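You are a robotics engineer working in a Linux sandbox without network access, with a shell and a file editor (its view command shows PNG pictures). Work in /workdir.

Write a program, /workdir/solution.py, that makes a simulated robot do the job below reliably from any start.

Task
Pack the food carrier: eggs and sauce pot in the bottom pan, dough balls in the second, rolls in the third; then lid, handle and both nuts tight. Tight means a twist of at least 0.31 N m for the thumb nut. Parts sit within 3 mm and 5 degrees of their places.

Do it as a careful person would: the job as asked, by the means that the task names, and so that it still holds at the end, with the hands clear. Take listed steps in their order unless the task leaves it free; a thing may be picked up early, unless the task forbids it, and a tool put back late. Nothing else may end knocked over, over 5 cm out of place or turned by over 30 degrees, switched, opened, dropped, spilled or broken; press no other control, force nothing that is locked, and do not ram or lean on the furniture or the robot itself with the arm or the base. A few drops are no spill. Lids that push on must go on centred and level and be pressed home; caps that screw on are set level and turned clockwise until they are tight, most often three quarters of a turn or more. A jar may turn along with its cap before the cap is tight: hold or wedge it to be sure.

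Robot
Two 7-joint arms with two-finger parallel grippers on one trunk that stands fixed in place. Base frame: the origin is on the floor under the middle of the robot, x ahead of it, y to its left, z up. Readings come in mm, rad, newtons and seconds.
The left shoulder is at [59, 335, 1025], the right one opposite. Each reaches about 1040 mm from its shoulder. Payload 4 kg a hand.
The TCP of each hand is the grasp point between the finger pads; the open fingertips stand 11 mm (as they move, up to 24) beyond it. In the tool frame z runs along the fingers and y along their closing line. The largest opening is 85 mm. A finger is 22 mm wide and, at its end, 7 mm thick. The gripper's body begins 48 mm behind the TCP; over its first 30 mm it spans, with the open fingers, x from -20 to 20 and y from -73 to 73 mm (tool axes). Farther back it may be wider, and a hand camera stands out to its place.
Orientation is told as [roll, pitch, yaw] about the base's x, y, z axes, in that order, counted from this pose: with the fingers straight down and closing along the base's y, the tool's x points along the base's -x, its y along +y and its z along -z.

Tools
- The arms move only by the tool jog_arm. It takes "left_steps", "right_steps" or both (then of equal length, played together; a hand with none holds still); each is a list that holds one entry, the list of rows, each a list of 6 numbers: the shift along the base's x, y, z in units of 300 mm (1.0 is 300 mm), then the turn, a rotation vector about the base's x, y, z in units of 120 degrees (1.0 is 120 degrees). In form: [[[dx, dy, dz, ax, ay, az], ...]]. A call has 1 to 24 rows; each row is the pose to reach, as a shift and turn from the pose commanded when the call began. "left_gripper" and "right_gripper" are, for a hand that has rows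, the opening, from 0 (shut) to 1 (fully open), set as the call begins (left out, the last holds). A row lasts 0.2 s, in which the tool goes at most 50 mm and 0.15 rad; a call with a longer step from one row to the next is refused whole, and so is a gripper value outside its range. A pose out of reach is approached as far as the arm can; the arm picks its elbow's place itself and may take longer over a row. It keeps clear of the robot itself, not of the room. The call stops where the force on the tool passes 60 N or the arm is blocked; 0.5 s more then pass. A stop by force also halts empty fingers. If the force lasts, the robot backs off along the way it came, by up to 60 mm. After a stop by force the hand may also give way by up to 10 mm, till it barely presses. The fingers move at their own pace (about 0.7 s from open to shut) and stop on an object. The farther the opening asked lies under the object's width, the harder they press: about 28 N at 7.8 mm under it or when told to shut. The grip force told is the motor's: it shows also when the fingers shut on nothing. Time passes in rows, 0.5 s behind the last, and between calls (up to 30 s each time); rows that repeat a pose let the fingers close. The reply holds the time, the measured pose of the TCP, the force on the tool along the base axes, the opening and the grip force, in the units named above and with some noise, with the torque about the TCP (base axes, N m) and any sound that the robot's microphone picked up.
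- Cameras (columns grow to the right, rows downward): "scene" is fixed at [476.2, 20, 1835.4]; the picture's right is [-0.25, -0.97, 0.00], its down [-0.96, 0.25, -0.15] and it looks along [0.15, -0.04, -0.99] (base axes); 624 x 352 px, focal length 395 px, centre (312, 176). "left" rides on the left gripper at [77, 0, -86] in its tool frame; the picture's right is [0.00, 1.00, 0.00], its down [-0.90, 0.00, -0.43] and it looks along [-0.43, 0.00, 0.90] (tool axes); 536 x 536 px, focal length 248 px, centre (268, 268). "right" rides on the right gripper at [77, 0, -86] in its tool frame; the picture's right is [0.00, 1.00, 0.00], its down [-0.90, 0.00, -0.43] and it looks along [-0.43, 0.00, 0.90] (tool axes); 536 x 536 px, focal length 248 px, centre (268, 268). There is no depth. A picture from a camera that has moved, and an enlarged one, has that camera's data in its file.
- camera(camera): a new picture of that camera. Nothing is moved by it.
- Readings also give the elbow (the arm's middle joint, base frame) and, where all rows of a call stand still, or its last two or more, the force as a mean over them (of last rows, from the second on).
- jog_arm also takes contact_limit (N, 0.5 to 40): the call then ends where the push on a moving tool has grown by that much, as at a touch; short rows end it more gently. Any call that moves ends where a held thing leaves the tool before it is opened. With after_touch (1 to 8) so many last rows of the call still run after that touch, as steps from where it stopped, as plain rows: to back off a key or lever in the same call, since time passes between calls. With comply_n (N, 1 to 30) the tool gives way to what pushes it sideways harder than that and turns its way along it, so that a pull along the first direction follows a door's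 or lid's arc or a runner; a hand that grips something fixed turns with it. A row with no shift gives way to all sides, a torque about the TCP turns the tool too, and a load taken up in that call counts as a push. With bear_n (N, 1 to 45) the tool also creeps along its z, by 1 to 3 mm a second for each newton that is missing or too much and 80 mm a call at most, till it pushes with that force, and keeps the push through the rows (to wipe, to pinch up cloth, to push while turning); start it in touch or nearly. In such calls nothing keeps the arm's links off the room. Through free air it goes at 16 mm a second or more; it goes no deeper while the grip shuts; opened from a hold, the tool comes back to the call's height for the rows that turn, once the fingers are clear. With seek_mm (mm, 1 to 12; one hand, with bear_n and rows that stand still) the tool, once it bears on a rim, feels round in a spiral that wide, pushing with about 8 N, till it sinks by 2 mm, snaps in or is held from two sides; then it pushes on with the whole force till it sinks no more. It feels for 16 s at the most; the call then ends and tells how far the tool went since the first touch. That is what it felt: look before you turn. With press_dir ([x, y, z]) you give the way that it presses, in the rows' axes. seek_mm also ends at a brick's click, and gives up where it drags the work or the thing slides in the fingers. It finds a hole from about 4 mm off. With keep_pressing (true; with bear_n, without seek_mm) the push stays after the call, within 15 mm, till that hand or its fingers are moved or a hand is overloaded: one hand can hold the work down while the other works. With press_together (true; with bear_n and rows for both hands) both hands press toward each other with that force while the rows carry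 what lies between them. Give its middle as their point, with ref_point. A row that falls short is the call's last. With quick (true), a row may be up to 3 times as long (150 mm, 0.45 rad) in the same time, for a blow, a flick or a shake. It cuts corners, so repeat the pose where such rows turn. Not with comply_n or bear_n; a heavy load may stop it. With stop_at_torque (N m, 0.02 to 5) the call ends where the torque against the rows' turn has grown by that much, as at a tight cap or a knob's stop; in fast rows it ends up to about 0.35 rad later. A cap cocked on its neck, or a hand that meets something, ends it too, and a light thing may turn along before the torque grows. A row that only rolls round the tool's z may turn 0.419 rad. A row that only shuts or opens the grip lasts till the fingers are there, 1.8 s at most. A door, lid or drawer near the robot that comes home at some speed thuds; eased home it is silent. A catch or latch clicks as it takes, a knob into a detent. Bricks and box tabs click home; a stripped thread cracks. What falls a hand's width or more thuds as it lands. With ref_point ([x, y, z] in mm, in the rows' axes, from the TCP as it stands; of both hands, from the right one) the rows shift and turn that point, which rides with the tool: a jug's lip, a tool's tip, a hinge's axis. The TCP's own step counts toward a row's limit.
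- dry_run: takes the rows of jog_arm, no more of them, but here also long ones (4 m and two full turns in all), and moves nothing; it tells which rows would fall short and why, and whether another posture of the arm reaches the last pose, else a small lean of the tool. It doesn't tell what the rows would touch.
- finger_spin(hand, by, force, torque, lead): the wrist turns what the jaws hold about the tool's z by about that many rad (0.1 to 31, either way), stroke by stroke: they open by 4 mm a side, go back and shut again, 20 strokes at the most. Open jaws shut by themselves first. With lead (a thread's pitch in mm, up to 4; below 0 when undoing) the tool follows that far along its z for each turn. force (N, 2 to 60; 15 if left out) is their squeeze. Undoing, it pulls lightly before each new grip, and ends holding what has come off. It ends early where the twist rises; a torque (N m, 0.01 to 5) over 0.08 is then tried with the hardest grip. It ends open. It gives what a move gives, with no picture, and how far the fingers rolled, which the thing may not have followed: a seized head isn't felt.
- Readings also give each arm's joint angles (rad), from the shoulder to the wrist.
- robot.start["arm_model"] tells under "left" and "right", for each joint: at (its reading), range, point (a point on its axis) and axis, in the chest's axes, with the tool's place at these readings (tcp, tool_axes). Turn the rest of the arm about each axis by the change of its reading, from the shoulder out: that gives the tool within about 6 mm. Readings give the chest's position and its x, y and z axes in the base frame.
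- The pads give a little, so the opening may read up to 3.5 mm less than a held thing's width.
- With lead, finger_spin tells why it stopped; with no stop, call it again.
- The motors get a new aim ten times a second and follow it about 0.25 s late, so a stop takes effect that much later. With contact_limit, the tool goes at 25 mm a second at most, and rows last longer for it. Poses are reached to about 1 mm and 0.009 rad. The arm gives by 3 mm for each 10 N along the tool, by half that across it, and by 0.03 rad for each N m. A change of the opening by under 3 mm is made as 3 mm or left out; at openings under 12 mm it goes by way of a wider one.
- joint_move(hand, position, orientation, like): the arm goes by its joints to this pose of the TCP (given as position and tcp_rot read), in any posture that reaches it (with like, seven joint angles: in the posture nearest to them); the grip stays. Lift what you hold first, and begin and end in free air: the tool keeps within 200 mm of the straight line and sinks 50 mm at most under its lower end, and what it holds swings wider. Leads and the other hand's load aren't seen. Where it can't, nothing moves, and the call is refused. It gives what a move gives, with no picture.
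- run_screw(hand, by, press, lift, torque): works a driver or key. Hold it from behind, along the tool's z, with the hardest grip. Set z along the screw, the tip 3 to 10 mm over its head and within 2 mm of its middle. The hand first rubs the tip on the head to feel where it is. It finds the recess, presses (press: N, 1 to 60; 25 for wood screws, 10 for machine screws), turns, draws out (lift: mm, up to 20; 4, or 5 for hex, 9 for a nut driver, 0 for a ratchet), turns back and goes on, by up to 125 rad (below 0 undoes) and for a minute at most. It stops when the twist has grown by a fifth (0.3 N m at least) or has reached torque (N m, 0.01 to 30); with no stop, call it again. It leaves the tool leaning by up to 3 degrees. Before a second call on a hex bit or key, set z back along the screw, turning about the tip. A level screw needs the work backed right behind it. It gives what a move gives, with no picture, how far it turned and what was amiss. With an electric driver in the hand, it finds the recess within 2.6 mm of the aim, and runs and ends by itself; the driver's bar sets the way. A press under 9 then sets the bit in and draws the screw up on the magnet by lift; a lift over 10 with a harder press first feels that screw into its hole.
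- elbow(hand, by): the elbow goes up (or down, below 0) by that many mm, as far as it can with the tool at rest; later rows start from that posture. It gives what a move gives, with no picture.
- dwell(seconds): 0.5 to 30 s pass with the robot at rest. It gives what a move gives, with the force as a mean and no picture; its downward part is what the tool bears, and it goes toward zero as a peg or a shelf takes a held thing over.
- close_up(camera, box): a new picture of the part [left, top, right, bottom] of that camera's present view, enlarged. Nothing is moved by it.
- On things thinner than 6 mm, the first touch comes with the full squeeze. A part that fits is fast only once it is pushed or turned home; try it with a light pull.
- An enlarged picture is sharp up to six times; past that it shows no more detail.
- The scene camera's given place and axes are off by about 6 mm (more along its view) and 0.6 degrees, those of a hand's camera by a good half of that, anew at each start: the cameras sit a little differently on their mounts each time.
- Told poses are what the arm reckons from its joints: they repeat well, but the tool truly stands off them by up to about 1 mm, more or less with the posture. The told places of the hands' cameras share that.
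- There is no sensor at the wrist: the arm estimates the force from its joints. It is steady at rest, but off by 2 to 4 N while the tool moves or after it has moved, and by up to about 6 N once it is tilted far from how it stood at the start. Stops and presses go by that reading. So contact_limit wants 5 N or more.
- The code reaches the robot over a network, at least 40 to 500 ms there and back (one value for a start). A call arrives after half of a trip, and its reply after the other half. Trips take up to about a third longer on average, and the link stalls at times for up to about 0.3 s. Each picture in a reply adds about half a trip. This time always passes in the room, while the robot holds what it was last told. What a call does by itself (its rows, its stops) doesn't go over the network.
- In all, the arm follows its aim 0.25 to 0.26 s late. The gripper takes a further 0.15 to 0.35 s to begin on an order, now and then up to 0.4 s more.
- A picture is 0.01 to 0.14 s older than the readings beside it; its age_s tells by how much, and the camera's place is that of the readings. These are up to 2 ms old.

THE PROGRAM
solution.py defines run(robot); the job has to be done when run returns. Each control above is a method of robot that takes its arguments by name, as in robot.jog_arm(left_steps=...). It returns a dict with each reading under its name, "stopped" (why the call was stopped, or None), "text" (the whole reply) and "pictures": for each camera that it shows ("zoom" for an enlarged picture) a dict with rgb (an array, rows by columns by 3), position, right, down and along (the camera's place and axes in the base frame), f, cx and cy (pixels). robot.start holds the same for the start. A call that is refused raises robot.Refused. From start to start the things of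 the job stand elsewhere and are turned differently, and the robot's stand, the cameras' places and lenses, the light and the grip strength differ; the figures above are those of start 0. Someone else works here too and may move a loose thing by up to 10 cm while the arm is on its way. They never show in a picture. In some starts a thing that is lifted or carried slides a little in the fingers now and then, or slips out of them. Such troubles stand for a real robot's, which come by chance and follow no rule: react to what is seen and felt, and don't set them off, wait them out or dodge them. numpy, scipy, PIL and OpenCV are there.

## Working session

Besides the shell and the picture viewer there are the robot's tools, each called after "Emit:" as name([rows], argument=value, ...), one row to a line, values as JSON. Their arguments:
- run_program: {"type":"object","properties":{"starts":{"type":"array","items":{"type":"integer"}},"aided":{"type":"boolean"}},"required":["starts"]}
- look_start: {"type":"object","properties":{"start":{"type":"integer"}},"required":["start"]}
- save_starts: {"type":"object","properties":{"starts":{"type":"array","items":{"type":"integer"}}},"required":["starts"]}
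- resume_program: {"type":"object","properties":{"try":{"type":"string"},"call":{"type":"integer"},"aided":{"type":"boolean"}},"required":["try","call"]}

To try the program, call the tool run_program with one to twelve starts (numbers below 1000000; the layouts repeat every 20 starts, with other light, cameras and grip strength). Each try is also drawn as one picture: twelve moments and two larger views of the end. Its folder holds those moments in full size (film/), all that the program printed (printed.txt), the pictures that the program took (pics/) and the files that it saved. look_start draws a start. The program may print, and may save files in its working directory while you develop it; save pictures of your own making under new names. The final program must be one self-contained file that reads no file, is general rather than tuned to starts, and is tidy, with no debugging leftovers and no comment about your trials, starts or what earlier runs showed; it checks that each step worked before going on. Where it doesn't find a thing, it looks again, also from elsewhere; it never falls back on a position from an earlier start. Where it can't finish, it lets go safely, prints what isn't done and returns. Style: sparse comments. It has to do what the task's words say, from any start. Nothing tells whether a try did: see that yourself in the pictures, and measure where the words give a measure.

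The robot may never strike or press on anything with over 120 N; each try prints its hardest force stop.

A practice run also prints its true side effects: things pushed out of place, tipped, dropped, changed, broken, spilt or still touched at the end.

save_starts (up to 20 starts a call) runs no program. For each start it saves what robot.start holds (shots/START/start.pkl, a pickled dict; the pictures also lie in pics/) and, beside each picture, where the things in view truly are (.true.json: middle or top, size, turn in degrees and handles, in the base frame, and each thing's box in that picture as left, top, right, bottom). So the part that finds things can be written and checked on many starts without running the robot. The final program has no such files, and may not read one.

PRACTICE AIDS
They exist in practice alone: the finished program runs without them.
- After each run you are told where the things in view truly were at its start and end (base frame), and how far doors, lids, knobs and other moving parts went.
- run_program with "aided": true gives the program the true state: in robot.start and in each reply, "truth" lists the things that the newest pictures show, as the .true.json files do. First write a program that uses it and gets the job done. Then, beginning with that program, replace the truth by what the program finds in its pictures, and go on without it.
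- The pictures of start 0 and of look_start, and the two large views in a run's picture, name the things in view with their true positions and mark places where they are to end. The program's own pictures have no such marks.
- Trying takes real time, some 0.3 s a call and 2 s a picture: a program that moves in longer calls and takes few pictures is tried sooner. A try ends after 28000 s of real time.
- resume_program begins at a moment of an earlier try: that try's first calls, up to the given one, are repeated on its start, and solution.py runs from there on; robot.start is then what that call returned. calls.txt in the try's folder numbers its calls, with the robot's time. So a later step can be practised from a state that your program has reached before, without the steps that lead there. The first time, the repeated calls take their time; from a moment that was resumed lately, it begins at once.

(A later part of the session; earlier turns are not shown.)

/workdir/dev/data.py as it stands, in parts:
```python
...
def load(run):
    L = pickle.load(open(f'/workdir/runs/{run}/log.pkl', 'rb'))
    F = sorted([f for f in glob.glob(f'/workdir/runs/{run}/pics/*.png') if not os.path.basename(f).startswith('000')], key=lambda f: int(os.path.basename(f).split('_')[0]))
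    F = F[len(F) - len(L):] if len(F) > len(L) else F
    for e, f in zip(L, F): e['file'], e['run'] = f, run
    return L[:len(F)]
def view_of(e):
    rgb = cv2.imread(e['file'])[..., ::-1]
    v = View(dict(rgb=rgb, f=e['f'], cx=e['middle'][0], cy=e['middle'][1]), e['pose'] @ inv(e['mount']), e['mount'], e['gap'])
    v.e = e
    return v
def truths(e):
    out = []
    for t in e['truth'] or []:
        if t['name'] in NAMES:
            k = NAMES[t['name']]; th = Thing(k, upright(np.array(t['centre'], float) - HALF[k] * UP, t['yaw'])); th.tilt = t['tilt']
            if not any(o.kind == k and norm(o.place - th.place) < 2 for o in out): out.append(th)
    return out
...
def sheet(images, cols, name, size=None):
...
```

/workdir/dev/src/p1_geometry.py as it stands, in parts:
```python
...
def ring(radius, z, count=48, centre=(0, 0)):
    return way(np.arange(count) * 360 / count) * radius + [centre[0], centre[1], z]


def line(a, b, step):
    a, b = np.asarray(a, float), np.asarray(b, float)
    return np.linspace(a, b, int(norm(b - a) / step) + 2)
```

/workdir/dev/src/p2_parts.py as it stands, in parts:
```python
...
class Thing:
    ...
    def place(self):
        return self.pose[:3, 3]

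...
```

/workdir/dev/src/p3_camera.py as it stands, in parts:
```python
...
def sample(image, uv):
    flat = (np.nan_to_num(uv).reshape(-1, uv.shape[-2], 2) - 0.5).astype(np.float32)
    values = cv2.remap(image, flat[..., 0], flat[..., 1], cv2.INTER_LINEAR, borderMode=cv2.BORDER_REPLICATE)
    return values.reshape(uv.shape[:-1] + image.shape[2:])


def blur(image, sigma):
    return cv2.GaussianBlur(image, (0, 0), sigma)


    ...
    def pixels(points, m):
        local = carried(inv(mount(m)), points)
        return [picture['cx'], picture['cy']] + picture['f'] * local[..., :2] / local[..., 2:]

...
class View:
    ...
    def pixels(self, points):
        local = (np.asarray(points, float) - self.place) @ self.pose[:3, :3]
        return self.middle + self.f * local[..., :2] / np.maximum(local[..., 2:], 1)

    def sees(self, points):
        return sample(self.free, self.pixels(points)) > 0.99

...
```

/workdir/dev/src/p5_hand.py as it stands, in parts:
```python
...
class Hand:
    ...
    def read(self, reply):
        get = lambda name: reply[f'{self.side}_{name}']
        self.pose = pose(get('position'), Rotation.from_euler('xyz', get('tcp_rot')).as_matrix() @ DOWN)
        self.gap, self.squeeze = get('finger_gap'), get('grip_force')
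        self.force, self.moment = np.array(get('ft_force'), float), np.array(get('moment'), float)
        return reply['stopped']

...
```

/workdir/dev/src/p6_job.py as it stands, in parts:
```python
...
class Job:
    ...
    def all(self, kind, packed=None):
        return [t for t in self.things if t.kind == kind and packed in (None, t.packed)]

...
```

View /workdir/tmp/a.png

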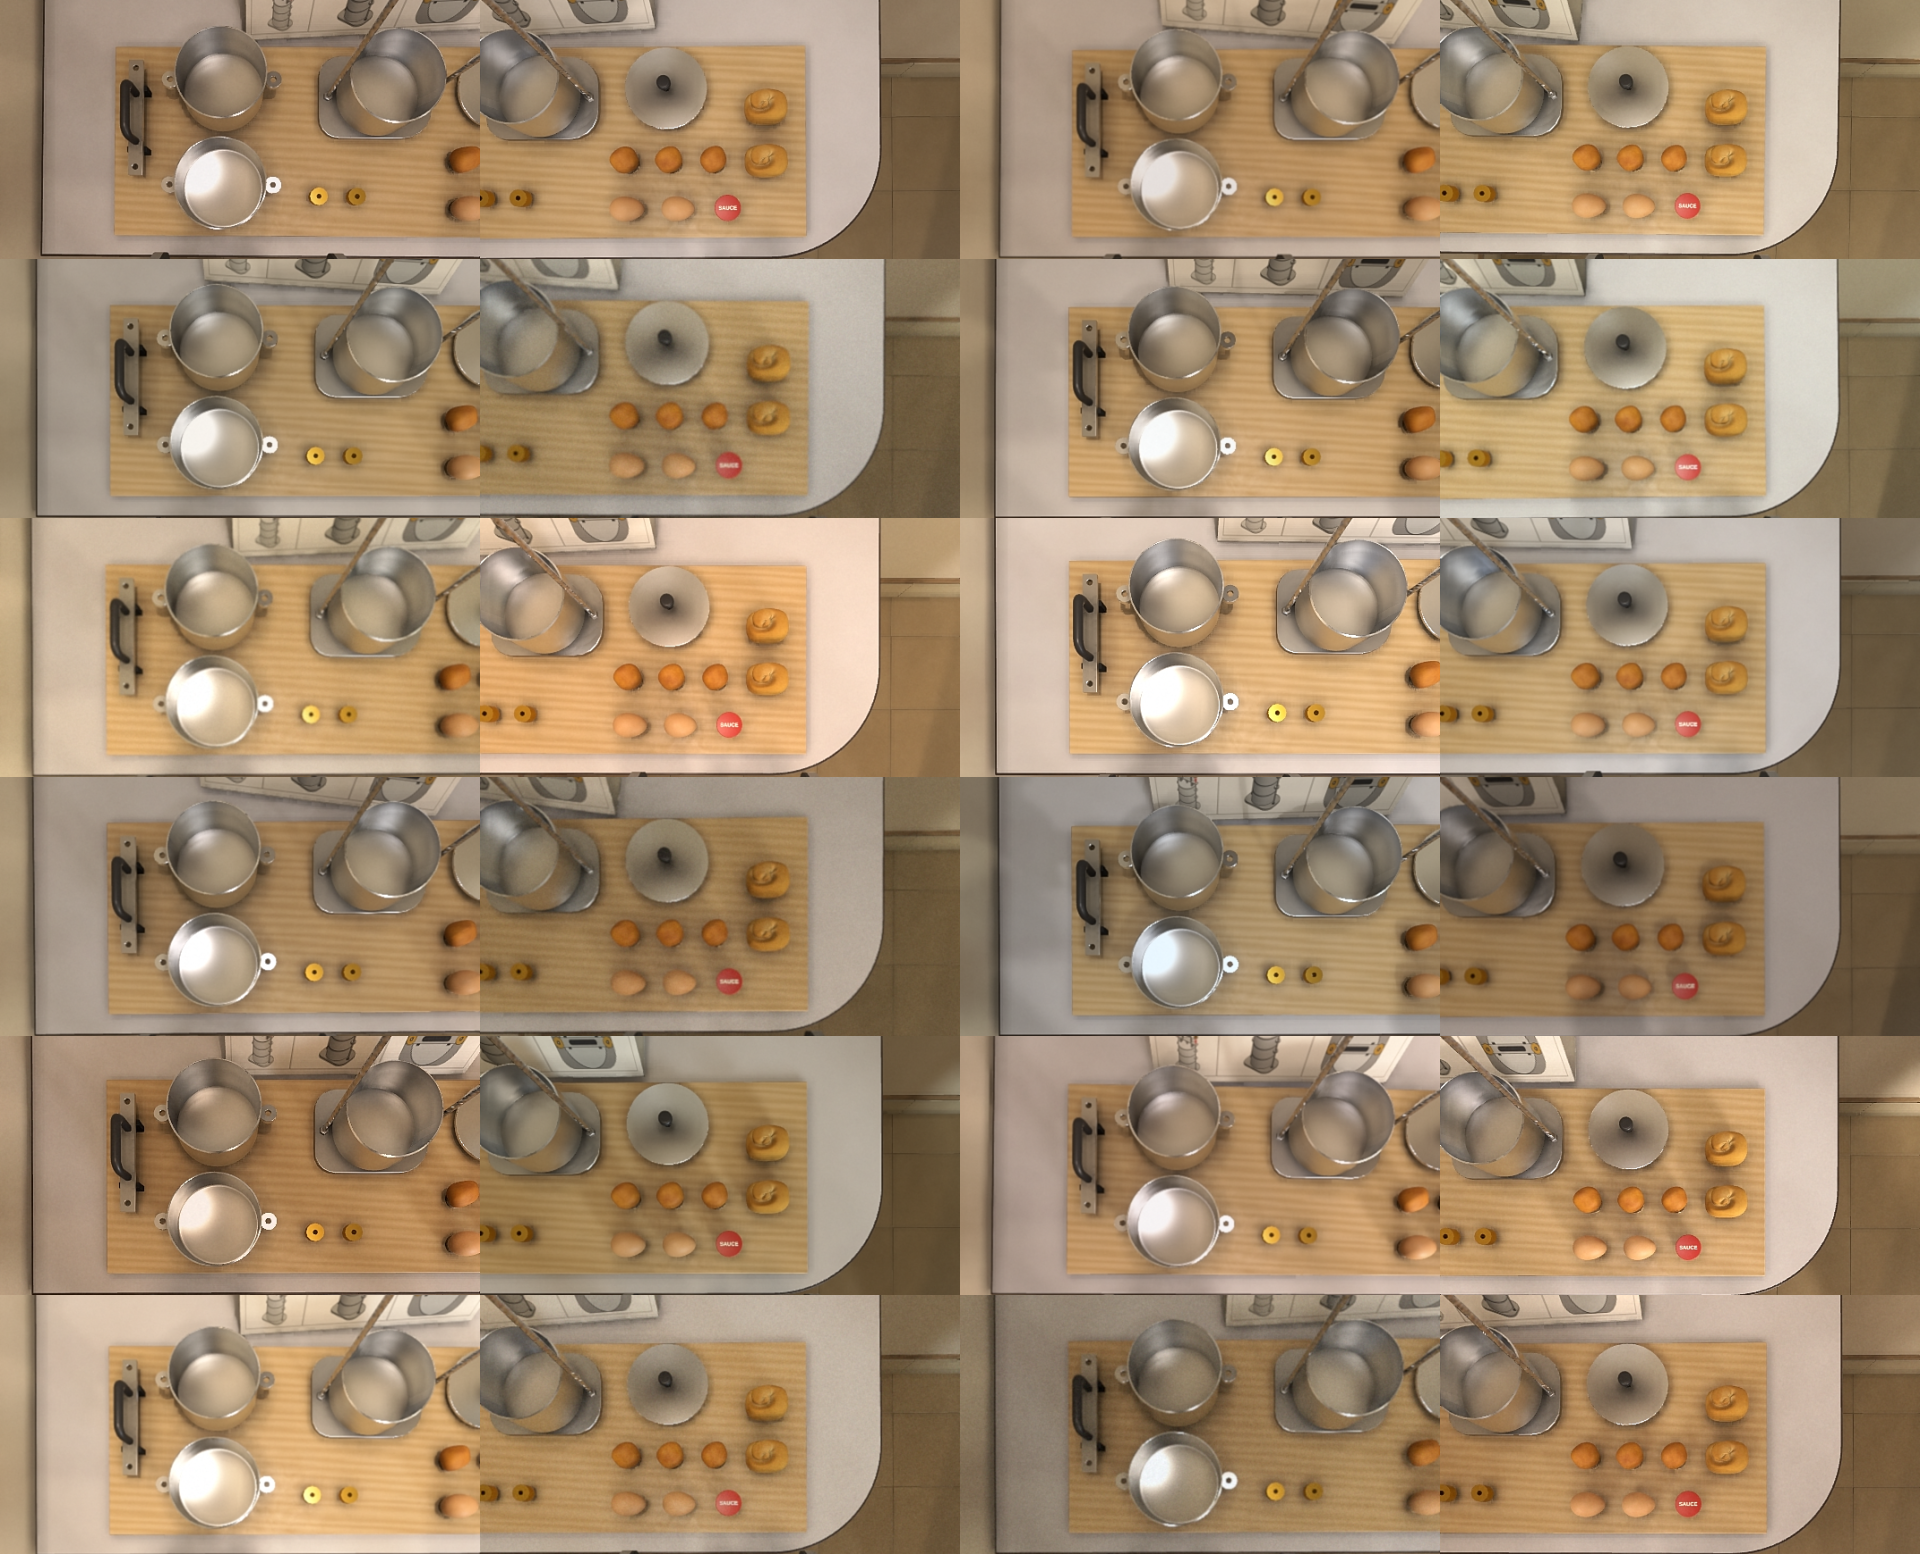

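```bash
cd /workdir; cat > tmp/a.py <<'E'
exec(open('/workdir/dev/data.py').read())
ims=[]
for s in (11,14,10,9):
    L=load(f'022_start{s}')
    v=view_of(L[1])
    lg=np.log(blur(v.rgb,1.0)+2)
    lr,lb=lg[...,0]-lg[...,1],lg[...,1]-lg[...,2]
    pts=np.array([[(640,y,728) for y in range(-300,0,5)]])
    r0,b0=[np.median(sample(a,v.pixels(pts))) for a in (lr,lb)]
    print(r0,b0)
    c=(slice(50,300),slice(0,380))
    ims+=[v.rgb[c],128+(lr-r0)[c]*900,128+(lb-b0)[c]*400]
sheet(ims,3,'a.png',600)
E
python3 tmp/a.py
```

```text
0.27416277 0.39980793
0.22806753 0.3497877
0.15388975 0.31491393
0.18448015 0.34830087
```

View /workdir/tmp/a.png

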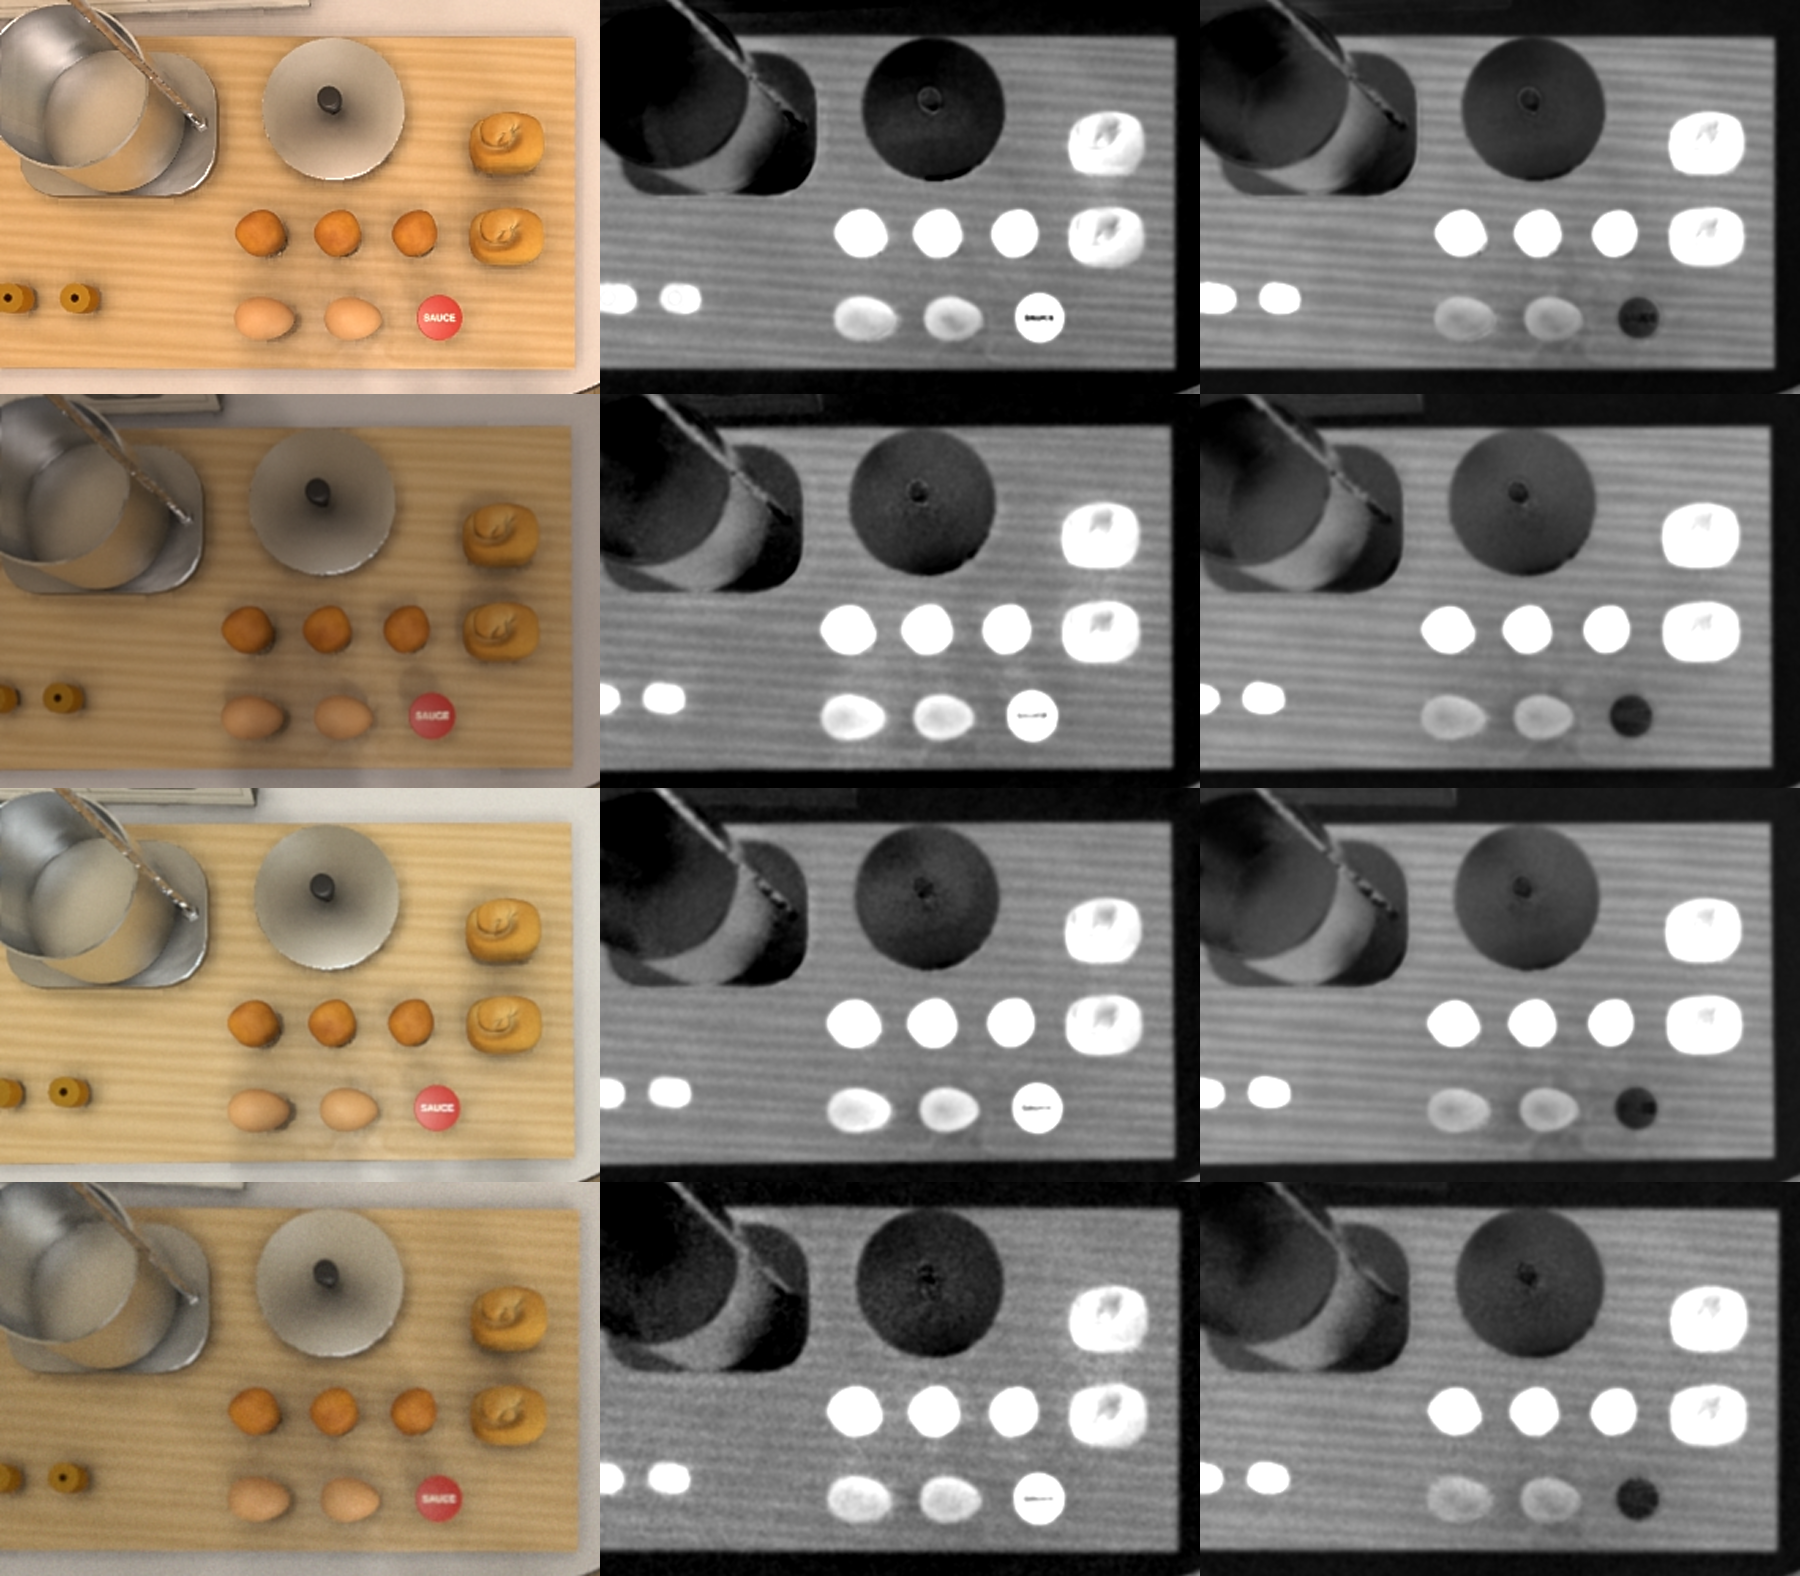

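```bash
cd /workdir; cat > tmp/a.py <<'E'
exec(open('/workdir/dev/data.py').read())
import collections
S=collections.defaultdict(list); pix=collections.defaultdict(list)
for run in [f'018_start{s}' for s in range(1,7)]+[f'022_start{s}' for s in range(7,19)]:
    L=load(run); tint={}
    for e in L:
        if e['load'] or 'stroke' in e['tag'] or 'tighten' in e['tag']: continue
        v=view_of(e)
        lg=np.log(blur(v.rgb,1.0)+2)
        ch=np.dstack([lg[...,0]-lg[...,1],lg[...,1]-lg[...,2]])
        if e['side'] not in tint:
            pts=np.array([[(x,y,728) for y in range(-40,200,5) for x in (660,670,680)]])
            tint[e['side']]=np.median(sample(ch,v.pixels(pts))[v.sees(pts)],0)
        ch=ch-tint[e['side']]
        for t in truths(e):
            if t.kind in ('egg','pot','ball','roll','nut'):
                r={'nut':11,'roll':21}.get(t.kind,15); z={'pot':39,'nut':16}.get(t.kind,25)
                pts=np.vstack([ring(r*k,z,12) for k in (0.5,.75,1)])[None]+t.place
                inpan=t.place[2]>735
                if v.sees(pts).all() and (inpan==('look_into' in e['tag'] and e['zoom'])) and (not inpan or t.place[2]>738+53*(sum(k=='pan' and p for k,_,p,_ in e['things']))-12):
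                    c=sample(ch.astype(np.float32),v.pixels(pts))[0]
                    S[t.kind,inpan].append(np.median(c,0)); pix[t.kind,inpan].append(c)
for k in sorted(S):
    a=np.array(S[k]); p=np.vstack(pix[k])
    print(k,len(a),'med lr',np.percentile(a[:,0],[1,5,50,95,99]),'lb',np.percentile(a[:,1],[1,5,50,95,99]),' pix lr',np.percentile(p[:,0],[5,95]),'lb',np.percentile(p[:,1],[5,95]))
im=np.full((700,900,3),255,np.uint8)
col={'egg':(255,0,255),'pot':(255,0,0),'ball':(255,140,0),'roll':(0,160,0),'nut':(0,0,255)}
for k in S:
    for a in S[k]: cv2.circle(im,(int(150+a[0]*900),int(550-a[1]*350)),3 if k[1] else 1,col[k[0]],1)
for x in np.arange(-.1,.8,.1): cv2.line(im,(int(150+x*900),0),(int(150+x*900),700),(200,200,200))
for y in np.arange(-.4,1.6,.2): cv2.line(im,(0,int(550-y*350)),(900,int(550-y*350)),(200,200,200))
cv2.circle(im,(150,550),6,(0,0,0),2)
sheet([im],1,'a.png')
ims=[]
for run in ('018_start2','018_start4','018_start5','018_start6'):
    L=load(run)
    for tag,k in (('start_nut/pick',1),('start_nut/line_up',0),('run_nut_down/stroke',3),('run_nut_down/stroke',-1),('tighten',0),('tighten',1)):
        ims.append(view_of([e for e in L if tag in e['tag']][k]).rgb)
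sheet(ims,6,'b.png',320)
E
python3 tmp/a.py
```

```text
('ball', np.False_) 625 med lr [0.25 0.26 0.28 0.32 0.33] lb [0.43 0.46 0.53 0.6  0.66]  pix lr [0.23 0.35] lb [0.33 0.73]
('ball', np.True_) 30 med lr [0.25 0.26 0.31 0.33 0.33] lb [0.21 0.22 0.46 0.69 0.7 ]  pix lr [0.2  0.37] lb [0.07 0.82]
('egg', np.False_) 289 med lr [0.05 0.07 0.1  0.15 0.18] lb [-0.03 -0.01  0.04  0.1   0.15]  pix lr [0.04 0.17] lb [-0.05  0.14]
('egg', np.True_) 16 med lr [0.11 0.11 0.12 0.13 0.13] lb [-0.01 -0.    0.01  0.04  0.04]  pix lr [0.08 0.15] lb [-0.04  0.06]
('nut', np.False_) 416 med lr [-0.23 -0.22  0.12  0.16  0.17] lb [-0.35 -0.09  0.76  0.9   0.92]  pix lr [-0.22  0.17] lb [-0.17  0.92]
('pot', np.False_) 114 med lr [0.42 0.48 0.67 1.03 1.07] lb [-0.28 -0.27 -0.24 -0.15 -0.14]  pix lr [0.04 1.06] lb [-0.29 -0.14]
('pot', np.True_) 17 med lr [0.62 0.62 0.68 0.71 0.72] lb [-0.25 -0.25 -0.23 -0.21 -0.21]  pix lr [0.02 0.9 ] lb [-0.27 -0.16]
('roll', np.False_) 296 med lr [0.12 0.13 0.15 0.19 0.21] lb [0.38 0.39 0.44 0.49 0.53]  pix lr [0.06 0.22] lb [0.2  0.58]
('roll', np.True_) 13 med lr [0.17 0.18 0.19 0.21 0.21] lb [0.38 0.39 0.47 0.55 0.56]  pix lr [0.1  0.24] lb [0.22 0.73]
```

View /workdir/tmp/a.png

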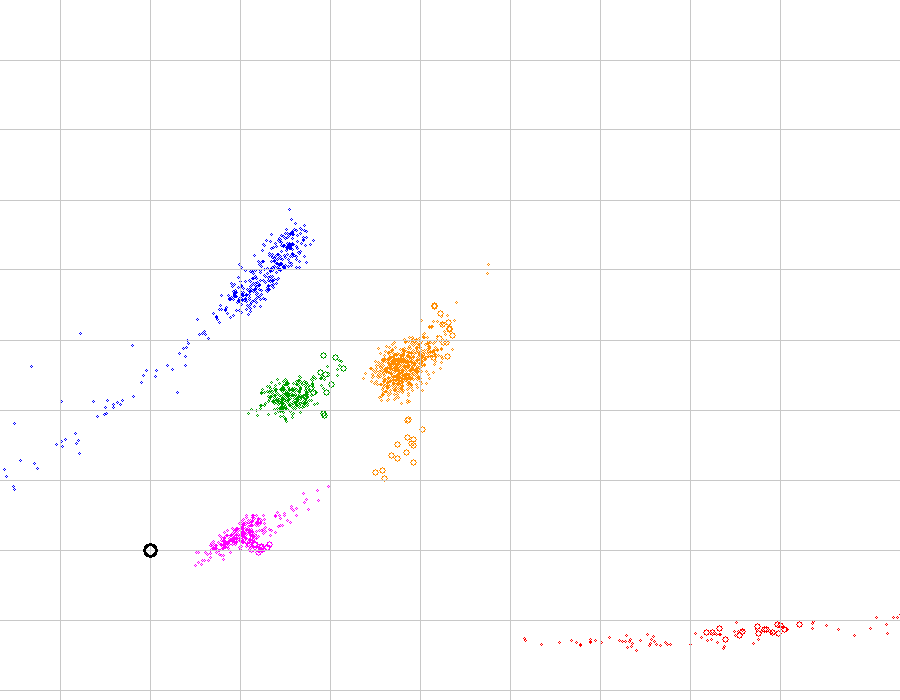

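View /workdir/tmp/b.png

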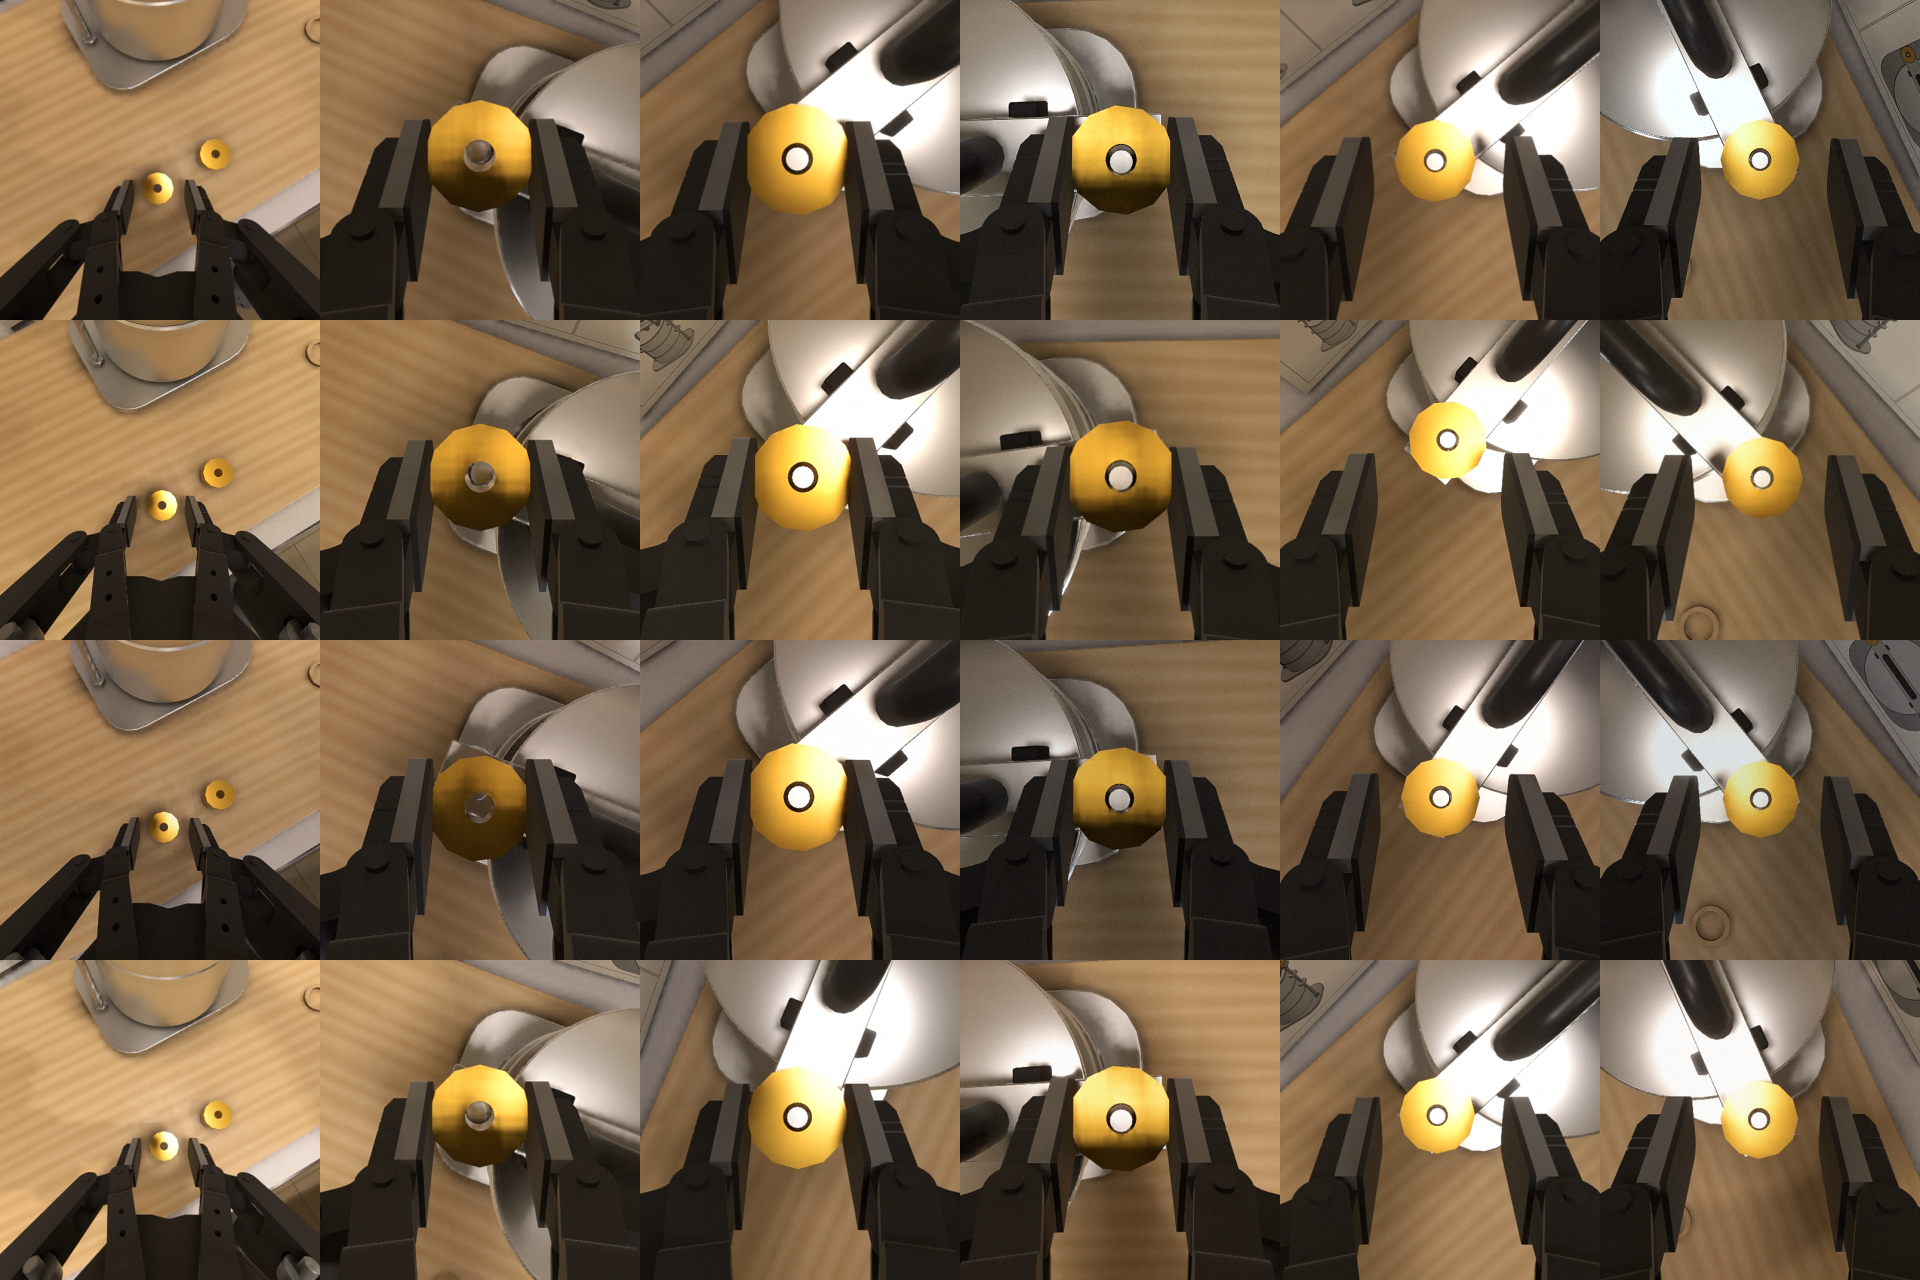

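```bash
cd /workdir; cat > tmp/a.py <<'E'
exec(open('/workdir/dev/data.py').read())
L=load('018_start4')
ims=[]
for tag,k in (('put_lid/pick',1),('put_lid/line_up',-1),('put_lid/check_seat',0),('put_handle/pick',-2),('put_handle/pick',-1),('put_handle/thread_on/line_up',0),('put_handle/thread_on/line_up',1),('put_handle/thread_on/fit_held',1),('put_handle/check',0),('start_nut/measure',0),('start_nut/measure',1),('start_nut/measure',2)):
    ims.append(view_of([e for e in L if tag in e['tag']][k]).rgb)
sheet(ims,4,'a.png',500)
E
python3 tmp/a.py
```

```text
(no output)
```

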